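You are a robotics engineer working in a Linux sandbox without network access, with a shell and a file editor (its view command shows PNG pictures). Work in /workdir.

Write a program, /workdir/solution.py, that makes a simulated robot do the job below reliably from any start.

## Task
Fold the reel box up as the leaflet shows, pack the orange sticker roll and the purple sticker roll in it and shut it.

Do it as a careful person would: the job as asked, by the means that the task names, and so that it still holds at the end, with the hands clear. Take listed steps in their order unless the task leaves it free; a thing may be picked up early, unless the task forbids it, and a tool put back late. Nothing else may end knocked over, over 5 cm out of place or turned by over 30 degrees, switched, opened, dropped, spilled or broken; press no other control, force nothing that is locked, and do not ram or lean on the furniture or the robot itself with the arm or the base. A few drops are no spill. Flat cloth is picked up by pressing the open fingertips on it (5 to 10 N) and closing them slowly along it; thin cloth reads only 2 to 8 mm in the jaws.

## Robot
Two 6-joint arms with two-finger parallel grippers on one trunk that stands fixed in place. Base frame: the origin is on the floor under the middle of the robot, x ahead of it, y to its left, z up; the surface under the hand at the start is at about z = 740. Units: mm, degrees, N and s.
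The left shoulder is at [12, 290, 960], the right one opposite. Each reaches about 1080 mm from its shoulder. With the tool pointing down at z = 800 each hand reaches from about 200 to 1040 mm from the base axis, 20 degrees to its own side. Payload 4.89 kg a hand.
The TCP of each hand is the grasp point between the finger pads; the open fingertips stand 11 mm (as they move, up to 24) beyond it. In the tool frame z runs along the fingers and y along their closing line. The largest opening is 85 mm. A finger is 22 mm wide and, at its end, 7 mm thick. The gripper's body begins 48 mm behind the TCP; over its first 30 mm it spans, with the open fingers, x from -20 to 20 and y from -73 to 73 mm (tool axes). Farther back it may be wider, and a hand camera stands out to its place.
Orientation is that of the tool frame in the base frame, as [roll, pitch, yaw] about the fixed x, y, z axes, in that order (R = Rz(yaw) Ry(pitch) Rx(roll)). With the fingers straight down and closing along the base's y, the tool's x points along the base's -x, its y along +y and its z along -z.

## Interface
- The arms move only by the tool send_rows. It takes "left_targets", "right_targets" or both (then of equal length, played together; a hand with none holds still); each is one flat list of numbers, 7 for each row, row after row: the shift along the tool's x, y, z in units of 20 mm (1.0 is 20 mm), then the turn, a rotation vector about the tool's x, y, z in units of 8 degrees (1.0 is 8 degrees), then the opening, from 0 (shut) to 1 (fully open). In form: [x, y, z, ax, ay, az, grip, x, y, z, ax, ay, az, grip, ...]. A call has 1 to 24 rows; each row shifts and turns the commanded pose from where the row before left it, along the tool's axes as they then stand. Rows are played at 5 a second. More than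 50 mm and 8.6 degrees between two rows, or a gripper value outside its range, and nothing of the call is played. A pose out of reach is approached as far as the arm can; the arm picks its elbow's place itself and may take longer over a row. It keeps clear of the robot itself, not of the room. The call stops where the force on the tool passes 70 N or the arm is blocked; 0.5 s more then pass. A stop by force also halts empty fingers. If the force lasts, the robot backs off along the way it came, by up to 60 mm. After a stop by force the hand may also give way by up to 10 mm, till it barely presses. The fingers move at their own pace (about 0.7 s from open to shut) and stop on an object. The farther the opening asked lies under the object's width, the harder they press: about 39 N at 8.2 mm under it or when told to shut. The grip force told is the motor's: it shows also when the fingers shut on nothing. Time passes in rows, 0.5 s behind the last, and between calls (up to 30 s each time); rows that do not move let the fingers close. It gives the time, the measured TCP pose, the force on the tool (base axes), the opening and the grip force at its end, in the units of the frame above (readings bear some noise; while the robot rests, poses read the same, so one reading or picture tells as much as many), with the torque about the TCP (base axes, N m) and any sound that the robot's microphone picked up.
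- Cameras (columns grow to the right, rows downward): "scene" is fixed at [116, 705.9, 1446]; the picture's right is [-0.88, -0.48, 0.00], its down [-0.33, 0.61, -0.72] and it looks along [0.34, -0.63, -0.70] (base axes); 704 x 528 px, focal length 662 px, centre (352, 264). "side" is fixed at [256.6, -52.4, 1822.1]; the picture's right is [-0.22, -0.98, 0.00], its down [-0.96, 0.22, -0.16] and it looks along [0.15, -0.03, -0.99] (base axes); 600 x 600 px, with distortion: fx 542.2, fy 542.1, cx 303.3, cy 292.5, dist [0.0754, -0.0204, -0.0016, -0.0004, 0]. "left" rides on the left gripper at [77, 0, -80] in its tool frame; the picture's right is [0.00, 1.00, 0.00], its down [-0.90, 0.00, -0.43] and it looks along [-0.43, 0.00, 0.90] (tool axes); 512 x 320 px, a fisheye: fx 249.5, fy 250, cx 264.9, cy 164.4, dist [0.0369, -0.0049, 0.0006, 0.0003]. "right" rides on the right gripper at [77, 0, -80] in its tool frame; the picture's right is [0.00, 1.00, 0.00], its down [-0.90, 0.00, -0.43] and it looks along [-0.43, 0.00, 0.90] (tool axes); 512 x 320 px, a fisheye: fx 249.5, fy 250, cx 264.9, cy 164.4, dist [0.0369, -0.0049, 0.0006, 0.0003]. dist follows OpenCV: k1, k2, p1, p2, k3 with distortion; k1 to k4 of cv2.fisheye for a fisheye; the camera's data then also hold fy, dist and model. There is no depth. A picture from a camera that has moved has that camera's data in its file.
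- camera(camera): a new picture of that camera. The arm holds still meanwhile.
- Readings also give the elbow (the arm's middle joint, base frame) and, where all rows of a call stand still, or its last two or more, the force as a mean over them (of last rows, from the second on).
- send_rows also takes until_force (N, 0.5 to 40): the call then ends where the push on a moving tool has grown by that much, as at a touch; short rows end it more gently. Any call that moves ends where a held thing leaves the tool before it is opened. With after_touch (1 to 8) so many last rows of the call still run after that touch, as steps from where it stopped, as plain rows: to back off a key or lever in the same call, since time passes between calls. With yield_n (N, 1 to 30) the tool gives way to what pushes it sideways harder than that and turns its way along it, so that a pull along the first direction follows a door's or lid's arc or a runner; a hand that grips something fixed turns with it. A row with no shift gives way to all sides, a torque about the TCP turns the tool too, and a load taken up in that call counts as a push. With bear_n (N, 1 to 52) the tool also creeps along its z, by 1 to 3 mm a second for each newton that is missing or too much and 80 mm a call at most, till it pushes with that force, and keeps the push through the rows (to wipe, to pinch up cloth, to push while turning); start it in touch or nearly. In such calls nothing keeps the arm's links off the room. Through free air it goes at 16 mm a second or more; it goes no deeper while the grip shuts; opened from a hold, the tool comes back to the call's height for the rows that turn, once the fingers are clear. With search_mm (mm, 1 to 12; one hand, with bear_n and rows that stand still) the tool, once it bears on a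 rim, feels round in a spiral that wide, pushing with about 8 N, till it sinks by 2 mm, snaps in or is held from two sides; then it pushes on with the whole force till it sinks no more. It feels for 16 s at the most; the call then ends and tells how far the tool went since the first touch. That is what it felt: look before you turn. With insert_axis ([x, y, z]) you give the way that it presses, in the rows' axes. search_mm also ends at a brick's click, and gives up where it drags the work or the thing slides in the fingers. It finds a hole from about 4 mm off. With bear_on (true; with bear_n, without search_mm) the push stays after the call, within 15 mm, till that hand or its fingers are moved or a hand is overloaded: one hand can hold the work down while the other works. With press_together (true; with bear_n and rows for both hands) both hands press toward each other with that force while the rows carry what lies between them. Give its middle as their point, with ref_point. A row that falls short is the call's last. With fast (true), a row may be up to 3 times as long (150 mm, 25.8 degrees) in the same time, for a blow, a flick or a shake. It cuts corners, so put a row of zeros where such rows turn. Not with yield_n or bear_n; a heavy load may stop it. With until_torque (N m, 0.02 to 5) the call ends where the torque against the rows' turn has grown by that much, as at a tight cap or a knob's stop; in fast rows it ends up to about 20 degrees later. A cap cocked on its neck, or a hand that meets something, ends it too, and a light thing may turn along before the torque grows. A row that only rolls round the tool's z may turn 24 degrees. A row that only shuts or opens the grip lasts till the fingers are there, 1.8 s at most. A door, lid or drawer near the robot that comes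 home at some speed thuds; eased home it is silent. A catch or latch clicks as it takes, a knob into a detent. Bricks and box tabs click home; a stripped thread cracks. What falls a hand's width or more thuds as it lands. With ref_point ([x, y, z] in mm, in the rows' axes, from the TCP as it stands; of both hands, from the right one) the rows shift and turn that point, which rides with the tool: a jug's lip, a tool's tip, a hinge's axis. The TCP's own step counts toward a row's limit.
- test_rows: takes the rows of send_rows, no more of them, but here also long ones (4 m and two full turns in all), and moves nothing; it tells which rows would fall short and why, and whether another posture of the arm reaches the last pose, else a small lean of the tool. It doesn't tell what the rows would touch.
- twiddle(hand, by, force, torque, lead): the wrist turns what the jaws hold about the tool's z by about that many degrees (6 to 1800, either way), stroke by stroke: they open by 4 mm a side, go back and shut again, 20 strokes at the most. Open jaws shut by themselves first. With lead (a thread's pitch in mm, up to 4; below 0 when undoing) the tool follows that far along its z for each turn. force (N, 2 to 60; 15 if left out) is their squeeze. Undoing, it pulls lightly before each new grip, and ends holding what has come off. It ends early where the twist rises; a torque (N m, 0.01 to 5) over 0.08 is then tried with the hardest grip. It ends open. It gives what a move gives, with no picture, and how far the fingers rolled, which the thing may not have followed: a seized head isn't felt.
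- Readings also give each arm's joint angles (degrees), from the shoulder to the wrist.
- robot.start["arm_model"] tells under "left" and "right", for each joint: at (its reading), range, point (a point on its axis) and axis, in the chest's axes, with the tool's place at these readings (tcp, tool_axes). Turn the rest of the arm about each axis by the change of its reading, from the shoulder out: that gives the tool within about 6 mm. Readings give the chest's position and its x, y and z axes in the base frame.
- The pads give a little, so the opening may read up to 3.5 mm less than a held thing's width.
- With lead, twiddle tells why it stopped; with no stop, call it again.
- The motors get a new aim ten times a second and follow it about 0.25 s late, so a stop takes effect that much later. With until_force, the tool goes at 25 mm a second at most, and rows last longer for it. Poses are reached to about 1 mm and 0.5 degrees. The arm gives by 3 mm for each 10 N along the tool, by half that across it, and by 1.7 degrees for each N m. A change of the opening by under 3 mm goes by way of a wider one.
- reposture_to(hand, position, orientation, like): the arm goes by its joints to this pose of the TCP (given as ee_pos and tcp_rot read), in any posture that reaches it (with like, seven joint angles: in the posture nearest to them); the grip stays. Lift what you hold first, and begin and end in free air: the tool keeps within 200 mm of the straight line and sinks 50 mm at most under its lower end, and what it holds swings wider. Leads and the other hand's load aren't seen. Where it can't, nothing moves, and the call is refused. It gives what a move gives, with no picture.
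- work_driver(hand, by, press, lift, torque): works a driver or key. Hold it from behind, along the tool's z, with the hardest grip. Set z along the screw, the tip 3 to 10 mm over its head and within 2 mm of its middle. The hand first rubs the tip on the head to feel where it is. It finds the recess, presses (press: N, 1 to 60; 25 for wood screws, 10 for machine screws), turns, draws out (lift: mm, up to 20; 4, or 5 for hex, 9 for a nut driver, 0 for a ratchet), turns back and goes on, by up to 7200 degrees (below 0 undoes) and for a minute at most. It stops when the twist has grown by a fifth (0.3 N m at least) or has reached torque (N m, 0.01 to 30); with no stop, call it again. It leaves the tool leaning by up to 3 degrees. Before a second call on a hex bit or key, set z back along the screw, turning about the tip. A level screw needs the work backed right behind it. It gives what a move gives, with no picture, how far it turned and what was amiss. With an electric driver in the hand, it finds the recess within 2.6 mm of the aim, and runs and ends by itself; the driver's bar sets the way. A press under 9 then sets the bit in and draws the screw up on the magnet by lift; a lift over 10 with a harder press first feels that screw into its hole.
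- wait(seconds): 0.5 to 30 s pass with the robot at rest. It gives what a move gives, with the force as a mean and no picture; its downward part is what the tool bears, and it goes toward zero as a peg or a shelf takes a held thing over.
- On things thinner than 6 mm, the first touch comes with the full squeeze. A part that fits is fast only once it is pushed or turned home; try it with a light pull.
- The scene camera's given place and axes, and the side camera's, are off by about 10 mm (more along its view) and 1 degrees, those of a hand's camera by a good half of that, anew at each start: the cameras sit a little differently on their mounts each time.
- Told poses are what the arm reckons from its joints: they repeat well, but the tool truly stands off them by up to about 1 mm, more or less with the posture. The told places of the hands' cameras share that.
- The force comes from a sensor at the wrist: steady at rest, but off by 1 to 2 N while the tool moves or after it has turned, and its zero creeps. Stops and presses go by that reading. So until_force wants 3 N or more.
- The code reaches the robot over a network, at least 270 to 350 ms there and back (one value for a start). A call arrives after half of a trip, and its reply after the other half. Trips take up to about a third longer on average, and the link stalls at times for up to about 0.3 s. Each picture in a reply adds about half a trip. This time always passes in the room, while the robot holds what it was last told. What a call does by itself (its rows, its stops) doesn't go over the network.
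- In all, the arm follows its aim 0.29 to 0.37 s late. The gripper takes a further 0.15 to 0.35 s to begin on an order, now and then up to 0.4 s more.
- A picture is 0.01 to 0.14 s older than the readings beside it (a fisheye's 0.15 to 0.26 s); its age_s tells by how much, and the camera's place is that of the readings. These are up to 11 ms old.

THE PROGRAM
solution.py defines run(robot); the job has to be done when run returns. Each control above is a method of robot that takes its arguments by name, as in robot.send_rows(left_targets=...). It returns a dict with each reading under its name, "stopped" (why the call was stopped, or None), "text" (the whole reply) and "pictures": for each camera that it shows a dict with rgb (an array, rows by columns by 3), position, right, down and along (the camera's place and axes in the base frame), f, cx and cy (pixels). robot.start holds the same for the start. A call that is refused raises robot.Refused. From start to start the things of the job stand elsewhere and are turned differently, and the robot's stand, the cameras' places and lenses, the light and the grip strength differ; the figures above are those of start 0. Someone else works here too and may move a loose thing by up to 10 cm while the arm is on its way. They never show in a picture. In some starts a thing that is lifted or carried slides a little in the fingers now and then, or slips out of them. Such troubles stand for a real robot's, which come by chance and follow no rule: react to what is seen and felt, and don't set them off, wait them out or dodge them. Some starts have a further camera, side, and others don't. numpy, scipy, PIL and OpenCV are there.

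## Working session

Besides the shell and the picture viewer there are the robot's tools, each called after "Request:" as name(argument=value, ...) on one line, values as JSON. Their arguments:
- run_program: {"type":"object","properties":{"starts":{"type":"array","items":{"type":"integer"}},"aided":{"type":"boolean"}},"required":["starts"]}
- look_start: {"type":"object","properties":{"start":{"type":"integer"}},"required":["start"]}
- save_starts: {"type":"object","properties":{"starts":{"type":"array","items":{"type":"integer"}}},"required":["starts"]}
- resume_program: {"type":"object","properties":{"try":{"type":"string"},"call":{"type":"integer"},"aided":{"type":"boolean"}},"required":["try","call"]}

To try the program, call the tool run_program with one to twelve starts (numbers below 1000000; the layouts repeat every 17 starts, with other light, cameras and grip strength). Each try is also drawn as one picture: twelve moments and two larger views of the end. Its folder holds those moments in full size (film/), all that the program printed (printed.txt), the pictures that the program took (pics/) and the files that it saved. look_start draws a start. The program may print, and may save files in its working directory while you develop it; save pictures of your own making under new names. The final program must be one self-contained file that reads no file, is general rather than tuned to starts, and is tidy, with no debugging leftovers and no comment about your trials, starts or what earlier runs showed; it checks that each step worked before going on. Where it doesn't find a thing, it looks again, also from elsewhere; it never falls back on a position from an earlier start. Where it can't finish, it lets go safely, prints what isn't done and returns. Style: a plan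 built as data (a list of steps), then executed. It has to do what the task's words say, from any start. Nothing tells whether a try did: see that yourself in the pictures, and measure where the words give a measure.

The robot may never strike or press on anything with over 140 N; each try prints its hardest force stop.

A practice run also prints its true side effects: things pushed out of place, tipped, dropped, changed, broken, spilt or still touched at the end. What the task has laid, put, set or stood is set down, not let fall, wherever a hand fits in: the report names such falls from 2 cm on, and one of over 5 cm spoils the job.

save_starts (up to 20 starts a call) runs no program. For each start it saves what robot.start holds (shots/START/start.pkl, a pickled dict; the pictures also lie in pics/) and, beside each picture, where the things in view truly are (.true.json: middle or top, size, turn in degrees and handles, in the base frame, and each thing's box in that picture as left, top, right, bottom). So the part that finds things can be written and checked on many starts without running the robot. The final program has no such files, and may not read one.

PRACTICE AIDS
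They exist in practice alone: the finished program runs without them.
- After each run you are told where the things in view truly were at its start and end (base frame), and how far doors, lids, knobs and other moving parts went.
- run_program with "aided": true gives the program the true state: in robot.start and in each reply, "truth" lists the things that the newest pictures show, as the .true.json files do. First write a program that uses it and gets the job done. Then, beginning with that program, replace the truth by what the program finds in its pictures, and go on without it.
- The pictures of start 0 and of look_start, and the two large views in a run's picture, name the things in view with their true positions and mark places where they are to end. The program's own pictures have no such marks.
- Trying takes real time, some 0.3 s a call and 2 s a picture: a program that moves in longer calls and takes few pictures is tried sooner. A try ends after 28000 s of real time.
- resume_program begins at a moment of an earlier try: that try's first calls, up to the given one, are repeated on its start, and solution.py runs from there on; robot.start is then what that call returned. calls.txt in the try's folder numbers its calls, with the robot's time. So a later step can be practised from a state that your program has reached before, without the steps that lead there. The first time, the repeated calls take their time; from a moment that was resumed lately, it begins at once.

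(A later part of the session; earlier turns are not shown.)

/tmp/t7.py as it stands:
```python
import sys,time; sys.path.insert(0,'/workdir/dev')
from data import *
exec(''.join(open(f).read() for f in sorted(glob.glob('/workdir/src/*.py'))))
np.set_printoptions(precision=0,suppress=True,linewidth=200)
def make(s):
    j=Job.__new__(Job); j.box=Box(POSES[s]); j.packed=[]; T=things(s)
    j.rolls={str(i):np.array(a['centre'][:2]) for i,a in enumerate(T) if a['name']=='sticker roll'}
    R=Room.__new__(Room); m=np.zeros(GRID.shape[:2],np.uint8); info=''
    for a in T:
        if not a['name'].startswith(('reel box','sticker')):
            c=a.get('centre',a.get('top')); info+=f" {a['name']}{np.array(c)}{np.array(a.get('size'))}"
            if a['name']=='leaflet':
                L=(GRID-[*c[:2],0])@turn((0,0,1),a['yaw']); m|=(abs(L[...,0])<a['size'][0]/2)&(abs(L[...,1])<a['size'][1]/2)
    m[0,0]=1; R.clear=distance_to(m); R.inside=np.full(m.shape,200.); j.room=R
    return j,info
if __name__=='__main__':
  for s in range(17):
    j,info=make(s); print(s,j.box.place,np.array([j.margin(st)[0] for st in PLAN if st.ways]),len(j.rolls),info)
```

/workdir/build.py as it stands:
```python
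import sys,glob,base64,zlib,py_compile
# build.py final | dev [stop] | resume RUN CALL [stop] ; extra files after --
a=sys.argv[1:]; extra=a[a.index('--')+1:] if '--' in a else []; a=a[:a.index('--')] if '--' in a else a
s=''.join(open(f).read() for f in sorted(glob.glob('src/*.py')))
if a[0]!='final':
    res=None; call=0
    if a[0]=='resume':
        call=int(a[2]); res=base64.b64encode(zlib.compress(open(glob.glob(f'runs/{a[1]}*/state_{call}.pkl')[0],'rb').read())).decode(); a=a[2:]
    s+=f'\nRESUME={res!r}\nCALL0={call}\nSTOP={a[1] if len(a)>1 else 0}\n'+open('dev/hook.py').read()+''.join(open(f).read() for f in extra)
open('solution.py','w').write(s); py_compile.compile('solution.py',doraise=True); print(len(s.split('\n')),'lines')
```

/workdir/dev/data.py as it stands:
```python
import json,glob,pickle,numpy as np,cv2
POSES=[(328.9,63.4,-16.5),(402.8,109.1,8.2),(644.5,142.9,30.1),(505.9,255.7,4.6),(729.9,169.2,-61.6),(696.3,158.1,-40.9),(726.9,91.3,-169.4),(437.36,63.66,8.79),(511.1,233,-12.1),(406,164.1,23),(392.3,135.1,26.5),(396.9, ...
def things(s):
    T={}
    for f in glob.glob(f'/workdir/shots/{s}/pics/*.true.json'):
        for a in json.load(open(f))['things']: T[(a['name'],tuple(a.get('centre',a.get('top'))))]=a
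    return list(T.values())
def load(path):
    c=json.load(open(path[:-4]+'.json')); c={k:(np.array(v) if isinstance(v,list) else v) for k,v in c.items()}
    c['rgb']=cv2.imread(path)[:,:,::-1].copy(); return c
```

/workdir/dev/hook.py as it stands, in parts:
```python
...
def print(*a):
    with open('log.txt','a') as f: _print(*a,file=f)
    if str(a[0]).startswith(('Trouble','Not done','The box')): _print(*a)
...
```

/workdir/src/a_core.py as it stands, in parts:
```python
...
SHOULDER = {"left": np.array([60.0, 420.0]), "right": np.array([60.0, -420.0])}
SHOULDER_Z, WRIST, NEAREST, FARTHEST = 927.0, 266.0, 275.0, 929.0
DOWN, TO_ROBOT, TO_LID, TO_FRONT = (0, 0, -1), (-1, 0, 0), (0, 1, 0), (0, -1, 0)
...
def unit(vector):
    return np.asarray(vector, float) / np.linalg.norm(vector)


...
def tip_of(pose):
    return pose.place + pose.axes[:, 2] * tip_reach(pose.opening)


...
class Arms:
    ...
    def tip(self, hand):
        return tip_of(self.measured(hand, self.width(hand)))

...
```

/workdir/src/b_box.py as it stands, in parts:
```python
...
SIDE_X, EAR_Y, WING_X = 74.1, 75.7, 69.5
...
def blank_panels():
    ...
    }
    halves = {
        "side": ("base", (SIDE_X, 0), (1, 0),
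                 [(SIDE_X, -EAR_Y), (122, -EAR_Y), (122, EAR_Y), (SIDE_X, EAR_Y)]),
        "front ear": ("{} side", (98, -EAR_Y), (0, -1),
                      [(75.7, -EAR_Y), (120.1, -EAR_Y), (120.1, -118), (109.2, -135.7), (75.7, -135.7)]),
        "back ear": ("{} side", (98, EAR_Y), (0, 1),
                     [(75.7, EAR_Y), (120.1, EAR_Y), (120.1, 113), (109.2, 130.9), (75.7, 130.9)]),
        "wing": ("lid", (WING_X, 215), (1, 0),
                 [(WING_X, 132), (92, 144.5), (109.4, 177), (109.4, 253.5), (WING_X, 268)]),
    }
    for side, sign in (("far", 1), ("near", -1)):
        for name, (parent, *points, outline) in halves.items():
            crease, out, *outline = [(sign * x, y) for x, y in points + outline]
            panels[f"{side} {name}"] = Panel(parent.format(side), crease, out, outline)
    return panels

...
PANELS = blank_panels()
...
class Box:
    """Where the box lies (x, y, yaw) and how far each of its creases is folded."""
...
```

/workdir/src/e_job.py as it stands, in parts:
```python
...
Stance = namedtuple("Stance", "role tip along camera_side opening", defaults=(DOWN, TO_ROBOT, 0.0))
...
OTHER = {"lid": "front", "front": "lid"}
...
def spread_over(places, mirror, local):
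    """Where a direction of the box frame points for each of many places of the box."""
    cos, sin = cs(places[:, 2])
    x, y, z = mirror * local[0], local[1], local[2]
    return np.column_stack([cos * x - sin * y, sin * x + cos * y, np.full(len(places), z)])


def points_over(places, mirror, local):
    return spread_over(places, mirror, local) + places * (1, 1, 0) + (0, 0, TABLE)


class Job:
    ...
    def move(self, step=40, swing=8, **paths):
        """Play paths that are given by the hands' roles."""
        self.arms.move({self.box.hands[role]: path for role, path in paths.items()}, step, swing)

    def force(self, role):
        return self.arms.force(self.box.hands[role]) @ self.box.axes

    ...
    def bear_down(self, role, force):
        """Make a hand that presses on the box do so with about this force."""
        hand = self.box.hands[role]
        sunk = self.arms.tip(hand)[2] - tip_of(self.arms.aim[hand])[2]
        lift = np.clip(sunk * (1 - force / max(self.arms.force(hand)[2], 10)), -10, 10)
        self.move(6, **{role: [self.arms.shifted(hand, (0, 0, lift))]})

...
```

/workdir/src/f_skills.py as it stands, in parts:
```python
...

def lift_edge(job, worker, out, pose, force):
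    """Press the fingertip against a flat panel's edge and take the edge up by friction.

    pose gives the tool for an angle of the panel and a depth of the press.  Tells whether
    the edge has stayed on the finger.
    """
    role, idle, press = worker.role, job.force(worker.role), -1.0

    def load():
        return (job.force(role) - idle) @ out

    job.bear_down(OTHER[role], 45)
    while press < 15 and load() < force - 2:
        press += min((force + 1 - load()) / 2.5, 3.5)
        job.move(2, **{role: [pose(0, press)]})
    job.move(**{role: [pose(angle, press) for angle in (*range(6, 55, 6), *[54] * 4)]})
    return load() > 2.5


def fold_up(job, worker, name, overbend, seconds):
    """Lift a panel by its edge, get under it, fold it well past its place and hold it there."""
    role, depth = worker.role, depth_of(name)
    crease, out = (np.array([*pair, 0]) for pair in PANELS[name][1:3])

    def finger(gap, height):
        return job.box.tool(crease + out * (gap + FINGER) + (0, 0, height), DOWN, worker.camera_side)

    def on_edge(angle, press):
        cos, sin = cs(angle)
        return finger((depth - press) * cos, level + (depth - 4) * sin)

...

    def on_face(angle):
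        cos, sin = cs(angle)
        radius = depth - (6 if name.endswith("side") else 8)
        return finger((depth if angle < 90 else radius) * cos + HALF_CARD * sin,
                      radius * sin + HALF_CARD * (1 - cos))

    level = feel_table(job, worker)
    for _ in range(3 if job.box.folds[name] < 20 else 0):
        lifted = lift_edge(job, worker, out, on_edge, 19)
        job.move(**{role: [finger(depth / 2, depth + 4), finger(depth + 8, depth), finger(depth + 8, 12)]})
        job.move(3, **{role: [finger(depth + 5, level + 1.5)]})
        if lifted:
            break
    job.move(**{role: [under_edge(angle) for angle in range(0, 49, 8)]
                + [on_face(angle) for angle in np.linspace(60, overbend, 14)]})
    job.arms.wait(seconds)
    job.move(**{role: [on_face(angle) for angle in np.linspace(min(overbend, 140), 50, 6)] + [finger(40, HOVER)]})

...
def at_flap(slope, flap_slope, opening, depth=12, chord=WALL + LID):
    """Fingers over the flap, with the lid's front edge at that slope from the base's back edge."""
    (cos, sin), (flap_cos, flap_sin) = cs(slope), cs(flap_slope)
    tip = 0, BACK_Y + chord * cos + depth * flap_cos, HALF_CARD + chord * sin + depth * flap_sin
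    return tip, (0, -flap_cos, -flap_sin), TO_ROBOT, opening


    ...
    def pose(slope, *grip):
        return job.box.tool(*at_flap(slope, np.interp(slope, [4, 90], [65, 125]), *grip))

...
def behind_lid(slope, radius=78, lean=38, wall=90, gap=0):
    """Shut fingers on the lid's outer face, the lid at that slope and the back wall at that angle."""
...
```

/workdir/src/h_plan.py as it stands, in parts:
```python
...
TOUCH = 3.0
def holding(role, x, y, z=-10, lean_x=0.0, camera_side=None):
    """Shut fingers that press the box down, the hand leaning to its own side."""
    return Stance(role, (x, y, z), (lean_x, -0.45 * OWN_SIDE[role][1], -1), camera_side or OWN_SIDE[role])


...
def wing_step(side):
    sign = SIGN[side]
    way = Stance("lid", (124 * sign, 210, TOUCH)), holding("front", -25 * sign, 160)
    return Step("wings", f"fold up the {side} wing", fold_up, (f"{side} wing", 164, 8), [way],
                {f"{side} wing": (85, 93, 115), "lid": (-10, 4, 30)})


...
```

```bash
cd /workdir && python3 - <<'EOF'
s=open('src/f_skills.py').read()
a=s.index('def lift_edge('); b=s.index('def fold_up(')
s=s[:a]+'''def lift_edge(job, worker, out, pose, force):
    """Press the fingertip against a flat panel's edge and take the edge up by friction.

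    pose gives the tool for an angle of the panel and a depth of the press.  Tells whether
    the edge has stayed on the finger, and how far the press has pushed the box.
    """
    role, idle, press = worker.role, job.force(worker.role), -1.0

    def load():
        return (job.force(role) - idle) @ out

    job.bear_down(OTHER[role], 45)
    while press < 15 and load() < force - 2:
        press += min((force + 1 - load()) / 2.5, 3.5)
        job.move(2, **{role: [pose(0, press)]})
    pushed = (tip_of(pose(0, 0)) - job.arms.tip(job.box.hands[role])) @ job.box.axes @ out
    job.move(**{role: [pose(angle, press) for angle in (*range(6, 55, 6), *[54] * 4)]})
    return load() > 2.5, max(pushed, 0)


'''+s[b:]
s=s.replace('''        lifted = lift_edge(job, worker, out, on_edge, 19)
''','''        lifted, pushed = lift_edge(job, worker, out, on_edge, 19)
        crease = crease - out * pushed * 0.8
''')
s=s.replace("crease, out = (np.array([*pair, 0]) for pair in PANELS[name][1:3])","crease, out = (np.array([*pair, 0.0]) for pair in PANELS[name][1:3])")
s=s.replace("job.box.folds[name] < 20 else 0","job.box.folds[name] < 14 else 0")
open('src/f_skills.py','w').write(s)
s=open('src/h_plan.py').read()
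s=s.replace('(124 * sign, 210, TOUCH)','(124 * sign, 210, TOUCH)')
open('src/h_plan.py','w').write(s)
s=open('src/b_box.py').read()
s=s.replace('(WING_X, 215), (1, 0)','(WING_X, 210), (1, 0)')
open('src/b_box.py','w').write(s)
EOF
python3 build.py dev
```

```text
1320 lines
```

Request:
run_program(starts=[1,5,9], aided=true)

```text
start 1: the program ran to its end; ended at 804 s after 383 calls; force stops 0; side effects: none; picture: runs/045_start1/film.png
truly, at the start (base frame, mm): reel box middle [403.0, 109.0, 741.0], turned 8.0 degrees; sticker roll middle [658.0, -12.0, 750.0], turned -95.0 degrees; reel box inside top [402.0, 111.0, 743.0], turned 8.0 degrees; sticker roll middle [421.0, -157.0, 750.0], turned -146.0 degrees; leaflet middle [753.0, 296.0, 873.0], turned -93.0 degrees; reel box right back ear middle [485.0, 224.0, 741.0], turned to 0.0 degrees (shut 90.0, open 0.0); reel box right lid wing middle [461.0, 324.0, 741.0], turned to 0.0 degrees (shut 90.0, open 0.0); reel box right side middle [500.0, 123.0, 741.0], turned to -0.0 degrees (shut 90.0, open 0.0); reel box back wall middle [388.0, 211.0, 741.0], turned to -0.0 degrees (shut 90.0, open 0.0); reel box lid middle [374.0, 308.0, 741.0], turned to 0.0 degrees (shut 90.0, open 0.0); reel box lid flap middle [361.0, 401.0, 741.0], turned to 0.0 degrees (shut 90.0, open 0.0); reel box right front ear middle [515.0, 19.0, 741.0], turned to -0.0 degrees (shut 90.0, open 0.0); reel box inner wall middle [425.0, -47.0, 741.0], turned to 0.0 degrees (shut 90.0, open 0.0); reel box left lid wing middle [287.0, 299.0, 741.0], turned to 0.0 degrees (shut 90.0, open 0.0); reel box wall top middle [421.0, -20.0, 741.0], turned to -0.0 degrees (shut 90.0, open 0.0); reel box left back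 ear middle [291.0, 197.0, 741.0], turned to 0.0 degrees (shut 90.0, open 0.0)
truly, at the end (base frame, mm): reel box middle [458.0, 105.0, 741.0], turned -8.0 degrees; sticker roll middle [485.0, 103.0, 753.0], turned -103.0 degrees; reel box inside top [458.0, 107.0, 743.0], turned -8.0 degrees; sticker roll middle [420.0, 112.0, 753.0], turned -153.0 degrees; reel box wall top middle [448.0, 30.0, 789.0], turned to 91.0 degrees (shut 90.0, open 0.0); reel box front wall middle [447.0, 27.0, 766.0], turned to 89.4 degrees (shut 90.0, open 0.0); reel box lid middle [459.0, 112.0, 786.0], turned to 94.9 degrees (shut 90.0, open 0.0); reel box inner wall middle [448.0, 34.0, 766.0], turned to 88.1 degrees (shut 90.0, open 0.0); reel box lid flap middle [449.0, 38.0, 764.0], turned to 84.8 degrees (shut 90.0, open 0.0); reel box left front ear middle [404.0, 36.0, 765.0], turned to 89.6 degrees (shut 90.0, open 0.0); reel box right front ear middle [491.0, 24.0, 765.0], turned to 89.6 degrees (shut 90.0, open 0.0); reel box left lid wing middle [391.0, 120.0, 768.0], turned to 93.0 degrees (shut 90.0, open 0.0); reel box right lid wing middle [526.0, 101.0, 768.0], turned to 95.3 degrees (shut 90.0, open 0.0); reel box left side middle [386.0, 116.0, 766.0], turned to 91.5 degrees (shut 90.0, open 0.0); reel box right side middle [531.0, 95.0, 766.0], turned to 91.4 degrees (shut 90.0, open 0.0); reel box back wall middle [469.0, 185.0, 766.0], turned to 87.6 degrees (shut 90.0, open 0.0)
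truly, parts that move: reel box right back ear turns from 90 (shut) to 0 (open) degrees: 0 at the start, -73 to 157.2 on the way, 89.6 at the end; reel box right lid wing turns from 90 (shut) to 0 (open) degrees: 0 at the start, 0 to 160.2 on the way, 95.3 at the end; reel box right side turns from 90 (shut) to 0 (open) degrees: -0 at the start, -0 to 159.1 on the way, 91.4 at the end; reel box back wall turns from 90 (shut) to 0 (open) degrees: -0 at the start, -0.3 to 90.6 on the way, 87.6 at the end; reel box lid turns from 90 (shut) to 0 (open) degrees: 0 at the start, -0.3 to 94.9 on the way, 94.9 at the end; reel box lid flap turns from 90 (shut) to 0 (open) degrees: 0 at the start, 0 to 106.8 on the way, 84.8 at the end; reel box right front ear turns from 90 (shut) to 0 (open) degrees: -0 at the start, -73 to 157.2 on the way, 89.6 at the end; reel box inner wall turns from 90 (shut) to 0 (open) degrees: 0 at the start, 0 to 109.4 on the way, 88.1 at the end
Trouble with 'roll the inner wall over and click its tabs in': stopped in row 2 (right hand): the held thing left the tool; the commanded pose is now the measured one
The box is folded, packed and shut.

start 5: the program ran to its end; ended at 509 s after 277 calls; force stops 0; side effects: none; picture: runs/045_start5/film.png
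truly, at the start (base frame, mm): reel box middle [696.0, 158.0, 741.0], turned -41.0 degrees; sticker roll middle [451.0, 8.0, 750.0], turned 138.0 degrees; reel box inside top [697.0, 159.0, 743.0], turned -41.0 degrees; sticker roll middle [745.0, -85.0, 750.0], turned -108.0 degrees; reel box left back ear middle [689.0, 300.0, 741.0], turned to 0.0 degrees (shut 90.0, open 0.0); reel box left side middle [622.0, 222.0, 741.0], turned to -0.0 degrees (shut 90.0, open 0.0); reel box inner wall middle [593.0, 39.0, 741.0], turned to 0.0 degrees (shut 90.0, open 0.0); reel box wall top middle [611.0, 59.0, 741.0], turned to -0.0 degrees (shut 90.0, open 0.0); reel box left lid wing middle [764.0, 370.0, 741.0], turned to 0.0 degrees (shut 90.0, open 0.0); reel box right front ear middle [702.0, 14.0, 741.0], turned to -0.0 degrees (shut 90.0, open 0.0); reel box front wall middle [629.0, 80.0, 741.0], turned to -0.0 degrees (shut 90.0, open 0.0); reel box left front ear middle [553.0, 143.0, 741.0], turned to -0.0 degrees (shut 90.0, open 0.0); reel box back wall middle [764.0, 236.0, 741.0], turned to -0.0 degrees (shut 90.0, open 0.0); reel box lid middle [828.0, 310.0, 741.0], turned to 0.0 degrees (shut 90.0, open 0.0); reel box right side middle [770.0, 94.0, 741.0], turned to -0.0 degrees (shut 90.0, open 0.0)
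truly, at the end (base frame, mm): reel box middle [709.0, 157.0, 741.0], turned -41.0 degrees; sticker roll middle [451.0, 8.0, 750.0], turned 138.0 degrees; reel box inside top [710.0, 158.0, 743.0], turned -41.0 degrees; sticker roll middle [745.0, -85.0, 750.0], turned -108.0 degrees; reel box right front ear middle [713.0, 23.0, 767.0], turned to -40.3 degrees (shut 90.0, open 0.0); reel box left front ear middle [575.0, 135.0, 762.0], turned to -0.0 degrees (shut 90.0, open 0.0); reel box lid middle [842.0, 309.0, 742.0], turned to -0.0 degrees (shut 90.0, open 0.0); reel box front wall middle [641.0, 79.0, 742.0], turned to 0.1 degrees (shut 90.0, open 0.0); reel box wall top middle [623.0, 59.0, 742.0], turned to -0.0 degrees (shut 90.0, open 0.0); reel box right side middle [764.0, 109.0, 766.0], turned to 94.1 degrees (shut 90.0, open 0.0); reel box inner wall middle [606.0, 38.0, 742.0], turned to -0.0 degrees (shut 90.0, open 0.0); reel box left back ear middle [712.0, 291.0, 762.0], turned to 0.1 degrees (shut 90.0, open 0.0); reel box right back ear middle [840.0, 170.0, 767.0], turned to -40.3 degrees (shut 90.0, open 0.0); reel box left side middle [644.0, 214.0, 762.0], turned to 58.2 degrees (shut 90.0, open 0.0); reel box left lid wing middle [778.0, 369.0, 742.0], turned to -0.0 degrees (shut 90.0, open 0.0); reel box right lid wing middle [910.0, 253.0, 742.0], turned to 0.0 degrees (shut 90.0, open 0.0)
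truly, parts that move: reel box left back ear turns from 90 (shut) to 0 (open) degrees: 0 at the start, 0 to 0.2 on the way, 0.1 at the end; reel box left side turns from 90 (shut) to 0 (open) degrees: -0 at the start, -0 to 100.3 on the way, 58.2 at the end; reel box inner wall turns from 90 (shut) to 0 (open) degrees: 0 at the start, 0 to 0 on the way, -0 at the end; reel box wall top turns from 90 (shut) to 0 (open) degrees: -0 at the start, -0 to -0 on the way, -0 at the end; reel box left lid wing turns from 90 (shut) to 0 (open) degrees: 0 at the start, 0 to 0 on the way, -0 at the end; reel box right front ear turns from 90 (shut) to 0 (open) degrees: -0 at the start, -72.4 to -0 on the way, -40.3 at the end; reel box front wall turns from 90 (shut) to 0 (open) degrees: -0 at the start, -0 to 0.1 on the way, 0.1 at the end; reel box left front ear turns from 90 (shut) to 0 (open) degrees: -0 at the start, -0 to -0 on the way, -0 at the end
Trouble with 'fold up the near side': the near side stands at -22 degrees
Trouble with 'fold up the near side': the near side stands at -25 degrees
Trouble with 'fold up the near side': the near side stands at -25 degrees
Trouble with 'fold up the near side': the near side stands at -26 degrees
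Trouble with 'fold up the near side': the near side stands at -26 degrees
Not done: fold up the near side; fold in the far front ear; fold in the near front ear; fold in the far back ear; fold in the near back ear; set the far side upright; set the near side upright; lift the front strip off the table; fold up the front wall; roll the inner wall over and click its tabs in; fold up the far wing; fold up the near wing; fold up the flap; raise the back wall; pack the orange roll; pack the purple roll; shut the lid

start 9: the program ran to its end; ended at 783 s after 368 calls; force stops 0; side effects: none; picture: runs/045_start9/film.png
truly, at the start (base frame, mm): reel box middle [406.0, 164.0, 741.0], turned 23.0 degrees; sticker roll middle [410.0, -84.0, 750.0], turned 114.0 degrees; reel box inside top [405.0, 165.0, 743.0], turned 23.0 degrees; sticker roll middle [499.0, -171.0, 750.0], turned 121.0 degrees; leaflet middle [787.0, 222.0, 873.0], turned -85.0 degrees; reel box right back ear middle [456.0, 297.0, 741.0], turned to 0.0 degrees (shut 90.0, open 0.0); reel box right side middle [496.0, 202.0, 741.0], turned to -0.0 degrees (shut 90.0, open 0.0); reel box right lid wing middle [407.0, 386.0, 741.0], turned to 0.0 degrees (shut 90.0, open 0.0); reel box right front ear middle [537.0, 106.0, 741.0], turned to -0.0 degrees (shut 90.0, open 0.0); reel box inner wall middle [468.0, 19.0, 741.0], turned to -0.0 degrees (shut 90.0, open 0.0); reel box back wall middle [366.0, 259.0, 741.0], turned to -0.0 degrees (shut 90.0, open 0.0); reel box wall top middle [457.0, 44.0, 741.0], turned to -0.0 degrees (shut 90.0, open 0.0); reel box lid middle [327.0, 349.0, 741.0], turned to -0.0 degrees (shut 90.0, open 0.0); reel box front wall middle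 [446.0, 69.0, 741.0], turned to -0.0 degrees (shut 90.0, open 0.0); reel box left front ear middle [357.0, 29.0, 741.0], turned to -0.0 degrees (shut 90.0, open 0.0); reel box lid flap middle [291.0, 435.0, 741.0], turned to 0.0 degrees (shut 90.0, open 0.0)
truly, at the end (base frame, mm): reel box middle [477.0, 146.0, 741.0], turned -4.0 degrees; sticker roll middle [506.0, 144.0, 753.0], turned 109.0 degrees; reel box inside top [477.0, 148.0, 743.0], turned -4.0 degrees; sticker roll middle [440.0, 149.0, 753.0], turned 116.0 degrees; reel box wall top middle [471.0, 70.0, 790.0], turned to 88.1 degrees (shut 90.0, open 0.0); reel box lid middle [477.0, 153.0, 788.0], turned to 93.8 degrees (shut 90.0, open 0.0); reel box front wall middle [471.0, 67.0, 766.0], turned to 89.4 degrees (shut 90.0, open 0.0); reel box lid flap middle [472.0, 79.0, 767.0], turned to 85.9 degrees (shut 90.0, open 0.0); reel box inner wall middle [472.0, 74.0, 766.0], turned to 91.1 degrees (shut 90.0, open 0.0); reel box left front ear middle [427.0, 74.0, 765.0], turned to 89.6 degrees (shut 90.0, open 0.0); reel box right front ear middle [515.0, 67.0, 765.0], turned to 89.6 degrees (shut 90.0, open 0.0); reel box left lid wing middle [410.0, 155.0, 769.0], turned to 96.0 degrees (shut 90.0, open 0.0); reel box right lid wing middle [544.0, 146.0, 769.0], turned to 96.6 degrees (shut 90.0, open 0.0); reel box back wall middle [482.0, 226.0, 766.0], turned to 87.5 degrees (shut 90.0, open 0.0); reel box left side middle [403.0, 152.0, 766.0], turned to 91.0 degrees (shut 90.0, open 0.0); reel box right side middle [550.0, 141.0, 766.0], turned to 91.5 degrees (shut 90.0, open 0.0)
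truly, parts that move: reel box right back ear turns from 90 (shut) to 0 (open) degrees: 0 at the start, -75.3 to 156.1 on the way, 89.8 at the end; reel box right side turns from 90 (shut) to 0 (open) degrees: -0 at the start, -0 to 159.8 on the way, 91.5 at the end; reel box right lid wing turns from 90 (shut) to 0 (open) degrees: 0 at the start, 0 to 162.3 on the way, 96.6 at the end; reel box right front ear turns from 90 (shut) to 0 (open) degrees: -0 at the start, -75.4 to 157.3 on the way, 89.6 at the end; reel box inner wall turns from 90 (shut) to 0 (open) degrees: -0 at the start, -0 to 108.8 on the way, 91.1 at the end; reel box back wall turns from 90 (shut) to 0 (open) degrees: -0 at the start, -0.8 to 90.6 on the way, 87.5 at the end; reel box wall top turns from 90 (shut) to 0 (open) degrees: -0 at the start, -0.4 to 98.5 on the way, 88.1 at the end; reel box lid turns from 90 (shut) to 0 (open) degrees: -0 at the start, -0.3 to 93.8 on the way, 93.8 at the end
The box is folded, packed and shut.
```

```bash
cd /workdir && cat > sm.sh <<'EOF'
#!/bin/bash
# one line per step
for d in runs/$1*; do echo $d; python3 - $d/log.txt <<'PY'
import sys,re
out=[]
for l in open(sys.argv[1]):
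    l=re.sub(r'\s+',' ',l).strip()
    if l.startswith('Done'): continue
    if l.startswith('#'):
        m=re.match(r'# (\d+) (.*) call (\d+) t (\d+) ?(.*)',l); w=[x for x in m[2].split() if x not in('the','fold','up','in','and')]
        out.append(f"{' '.join(w[:3])} @{m[3]} {m[5].replace('.','')}")
    elif l.startswith('glance'):
        q=float(l[8:12])
        if q<.8: out[-1]+=' |'+l
    elif l.startswith('look'):
        m=re.match(r'look q(\S+) (\[.*?\]) ?(\[.*?\])?(.*)',l); e=max(abs(float(v)) for v in m[3][1:-1].split()) if m[3] else 0
        out[-1]+=(f' q{m[1]}' if float(m[1])<.9 else '')+(f' ERR{m[3]}' if 2<e<358 else '')+(m[4].replace('/nan','') or ' '+m[2])
    elif 'as much as was asked' in l: out[-1]+=' touch'
    elif 'heard' in l: out[-1]+=' '+l[l.index('heard'):-2]
    else: out[-1]+=' |'+re.sub(r"Trouble with '.*?'",'TROUBLE',l)[:170]
print('\n'.join(out))
PY
done
EOF
chmod +x sm.sh; ./sm.sh 045
```

```text
runs/045_start1
find blank rolls @0 
far side @21 [64] fs=95/95 ffe=-41/-41 fbe=-41/-41
near side @46 [-15] |slide lid 71 [402.4 109.2 8. ] -> [442.4 99.2 -7. ] [442.5 99. -6.9] ns=95/95 nfe=-42/-42 nbe=-43/-42
far front ear @86 [63] ffe=92/91 fs=86/86
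near front ear @99 [94] nfe=89/93 ns=85/85
far back ear @112 [21] fbe=88/91 fs=86/85
near back ear @125 [124] nbe=89/91 ns=87/86
set far side @138 [44] fs=92/92
set near side @149 [124] ns=92/92
lift front strip @160 [98] fw=21/21
front wall @180 [21] fw=50/51 wt=31/42 iw=17/2
roll inner wall @193 [135] |TEXT 201 414.7 ['stopped in row 2 (right hand): the held thing left the tool; the commanded pose is now the measured one'] |TROUBLE: stopped in row 2 (right hand): the held thing left the tool; the commanded pose is now the measured one touch fw=92/90 wt=47/76 iw=17/103
roll inner wall @208 [142] heard: click, click fw=90/89 wt=91/91 iw=90/88
far wing @226 [8] fw=95/95 l=0/0
near wing @252 [24] nw=95/95 l=0/0
flap @278 [121] |glance q0.52 [-0. 1.2 -0.1] f=56/59 l=0/0
raise back wall @301 [121] bw=39/38 l=-1/0 f=43/49
pack orange roll @318  touch [457.2 110.7 -7.8]
pack purple roll @339  [457.1 110.6 -7.8]
shut lid @360 [119] bw=89/88 l=87/95 f=90/85 |The box is folded, packed and shut.
runs/045_start5
find blank rolls @0 
far side @20 [80] fs=95/94 ffe=-40/-41 fbe=-41/-41
near side @46 [15] |TEXT 65 120.5 ['right hand out of reach, approached as far as the arm can: row 14 (row 14: the arm would meet the other arm; short by 6.0 mm and 0.0 degrees)'] ns=-22/55 nfe=6/0 nbe=6/0 |TROUBLE: the near side stands at -22 degrees ns=-21/55 nfe=6/0 nbe=7/0
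near side @78 [19] |glance q0.61 [ 0.5 -0.4 -0. ] |TEXT 114 209.2 ['right hand out of reach, approached as far as the arm can: row 1 (row 1: the arm would meet the other arm; short by 18.0 mm and 0.0 degrees)'] |TEXT 116 212.0 ['right hand out of reach, approached as far as the arm can: row 1 (row 1: the arm would meet the other arm; short by 8.0 mm and 0.0 degrees)'] ns=-25/57 nfe=6/0 nbe=7/0 |TROUBLE: the near side stands at -25 degrees ns=-24/57 nfe=5/0 nbe=7/0
near side @129 [21] |glance q0.62 [-0.4 0.1 -0.2] |TEXT 164 298.5 ['right hand out of reach, approached as far as the arm can: row 9 (row 9: the arm would meet the other arm; short by 4.0 mm and 0.0 degrees)'] |TEXT 165 299.7 ['right hand out of reach, approached as far as the arm can: row 1 (row 1: the arm would meet the other arm; short by 19.0 mm and 0.0 degrees)'] |TEXT 167 302.5 ['right hand out of reach, approached as far as the arm can: row 1 (row 1: the arm would meet the other arm; short by 8.0 mm and 0.0 degrees)'] ns=-25/58 nfe=5/0 nbe=6/0 |TROUBLE: the near side stands at -25 degrees ns=-24/58 nfe=6/0 nbe=6/0
near side @180 [23] |glance q0.62 [-0. -0.1 -0.2] |TEXT 215 389.9 ['right hand out of reach, approached as far as the arm can: row 1 (row 1: the arm would meet the other arm; short by 19.0 mm and 0.0 degrees)'] |TEXT 217 392.8 ['right hand out of reach, approached as far as the arm can: row 1 (row 1: the arm would meet the other arm; short by 8.0 mm and 0.0 degrees)'] ns=-26/58 nfe=6/0 nbe=5/0 |TROUBLE: the near side stands at -26 degrees ns=-25/58 nfe=5/0 nbe=6/0
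near side @230 [23] |glance q0.62 [ 0.2 -0.4 -0.1] |TEXT 266 481.5 ['right hand out of reach, approached as far as the arm can: row 1 (row 1: the arm would meet the other arm; short by 18.0 mm and 0.0 degrees)'] |TEXT 268 484.4 ['right hand out of reach, approached as far as the arm can: row 1 (row 1: the arm would meet the other arm; short by 8.0 mm and 0.0 degrees)'] ns=-26/58 nfe=5/-0 nbe=6/0 |TROUBLE: the near side stands at -26 degrees |Not done: fold up the near side; fold in the far front ear; fold in the near front ear; fold in the far back ear; fold in the near back ear; set the far side upright; set
runs/045_start9
find blank rolls @0 
far side @21 [93] fs=96/95 ffe=-43/-43 fbe=-43/-43
near side @46 [3] ns=95/95 nfe=-41/-41 nbe=-41/-41
far back ear @72 [79] fbe=86/90 fs=87/87
near back ear @85 [-16] |slide lid 75 [408.2 165. 22.5] -> [468.2 145. -2.5] [468. 145.9 -2.8] nbe=88/92 ns=86/86
far front ear @113 [74] ffe=91/92 fs=87/86
near front ear @126 [69] nfe=87/91 ns=85/85
set far side @139 [71] fs=92/92
set near side @150 [138] ns=92/91
lift front strip @161 [114] fw=21/21
front wall @181 [15] fw=50/51 wt=29/43 iw=18/2
roll inner wall @194 [153] heard: click, click fw=90/89 wt=101/88 iw=88/91
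far wing @212 [22] fw=97/97 l=-0/0
near wing @237 [19] nw=95/96 l=0/0
flap @263 [140] f=56/58 l=-0/0
raise back wall @286 [143] bw=38/39 l=0/0 f=43/49
pack orange roll @303  touch [475.1 148.3 -3.9]
pack purple roll @324  touch [475. 148.6 -4. ]
shut lid @345 [139] bw=88/88 l=88/94 f=64/86 |The box is folded, packed and shut.
```

```bash
cd /workdir && cat > /tmp/t8.py <<'EOF'
import sys; sys.argv=['x']
exec(open('/tmp/t7.py').read().split("if __name__")[0])
UPPER,FORE=457,503
def arm_line(hand,tips,along):
    wrist=tips-WRIST*along; span=wrist-(*SHOULDER[hand],SHOULDER_Z); d=np.linalg.norm(span,axis=-1,keepdims=True); u=span/d
    a=(FORE**2-UPPER**2+d**2)/(2*d); h=np.sqrt(np.maximum(FORE**2-a**2,0))
    up=(0,0,1)-u*u[:,2:]; up/=np.linalg.norm(up,axis=-1,keepdims=True)
    fore=(up*h-u*a)/FORE
    return np.array([wrist+along*k for k in (80,40,0)]+[wrist+fore*k for k in range(40,321,40)])
def sep(place,a,b):
    B=Box(place); P=np.array([place],float)
    L=[arm_line(B.hands[s.role],points_over(P,B.mirror,(*s.tip[:2],max(s.tip[2],5))),spread_over(P,B.mirror,unit(s.along))) for s in (a,b)]
    D=np.linalg.norm(L[0][:,None]-L[1][None],axis=-1)[...,0]; i,j=np.unravel_index(D.argmin(),D.shape)
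    return f'{D.min():.0f}({i},{j})'
print('fail', [sep((700,158,-41),Stance('front',(x,0,z)),holding('lid',40,0,-10,-.2,TO_ROBOT)) for x,z in ((-137,3),(-78,33),(-45,12))])
for name,pl in (('0',(329,63,-16.5)),('0b',(353,103,-17)),('4',(730,169,-61.6)),('5',(700,158,-41)),('6',(727,91,-169)),('9',(406,164,23)),('11',(394,151,-12)),('7',(437,64,9))):
    print(name,[(sg,r,sep(pl,Stance(r,(45*sg,0,12)),holding(OTHER[r],-40*sg,0,-10,.2*sg,TO_ROBOT))) for sg in (1,-1) for r in ('front','lid')])
for pl in ((681,107,-44),(716,96,-166),(458,110,-8),(475,148,-4)):
    print('wing',pl,[sep(pl,Stance('lid',(50*sg,210,12)),holding('front',-25*sg,160)) for sg in (1,-1)],'flap',sep(pl,Stance('lid',(0,280,32)),holding('front',0,180)),
      'lift',[sep(pl,Stance('front',(85*sg,-105,33)),holding('lid',0,-15)) for sg in (1,-1)],'roll',sep(pl,Stance('front',(0,-65,52)),holding('lid',0,30)),'raise',sep(pl,Stance('lid',*at_flap(88,125,0)),holding('front',0,10)),
      'shut',sep(pl,Stance('lid',*behind_lid(152)),Stance('front',(0,-71,90),(0,.26,-.97))))
EOF
python3 /tmp/t8.py; grep -c "other arm" runs/04*/log.txt runs/03*/log.txt | grep -v ":0"; ls runs/045_start5/film | head -20
```

```text
fail ['86(2,8)', '48(2,7)', '61(2,6)']
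0 [(1, 'front', '143(0,0)'), (1, 'lid', '143(0,0)'), (-1, 'front', '143(0,0)'), (-1, 'lid', '143(0,0)')]
0b [(1, 'front', '143(0,0)'), (1, 'lid', '143(0,0)'), (-1, 'front', '143(0,0)'), (-1, 'lid', '143(0,0)')]
4 [(1, 'front', '143(0,0)'), (1, 'lid', '109(6,3)'), (-1, 'front', '35(2,6)'), (-1, 'lid', '143(0,0)')]
5 [(1, 'front', '143(0,0)'), (1, 'lid', '126(5,2)'), (-1, 'front', '61(2,6)'), (-1, 'lid', '143(0,0)')]
6 [(1, 'front', '143(0,0)'), (1, 'lid', '143(0,0)'), (-1, 'front', '143(0,0)'), (-1, 'lid', '143(0,0)')]
9 [(1, 'front', '143(0,0)'), (1, 'lid', '143(0,0)'), (-1, 'front', '143(0,0)'), (-1, 'lid', '143(0,0)')]
11 [(1, 'front', '143(0,0)'), (1, 'lid', '143(0,0)'), (-1, 'front', '143(0,0)'), (-1, 'lid', '143(0,0)')]
7 [(1, 'front', '143(0,0)'), (1, 'lid', '143(0,0)'), (-1, 'front', '143(0,0)'), (-1, 'lid', '143(0,0)')]
wing (681, 107, -44) ['130(5,2)', '149(0,0)'] flap 182(0,0) lift ['192(0,0)', '153(2,6)'] roll 181(2,5) raise 133(0,2) shut 258(0,0)
wing (716, 96, -166) ['149(0,0)', '149(0,0)'] flap 182(0,0) lift ['192(0,0)', '192(0,0)'] roll 183(0,0) raise 128(0,3) shut 258(0,0)
wing (458, 110, -8) ['149(0,0)', '149(0,0)'] flap 182(0,0) lift ['192(0,0)', '192(0,0)'] roll 183(0,0) raise 129(0,3) shut 258(0,0)
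wing (475, 148, -4) ['149(0,0)', '149(0,0)'] flap 182(0,0) lift ['192(0,0)', '192(0,0)'] roll 183(0,0) raise 130(0,3) shut 258(0,0)
runs/045_start5/log.txt:10
00_0s.png
01_25s.png
02_49s.png
03_83s.png
04_105s.png
05_140s.png
06_178s.png
07_223s.png
08_278s.png
09_348s.png
10_433s.png
11_509s.png
```

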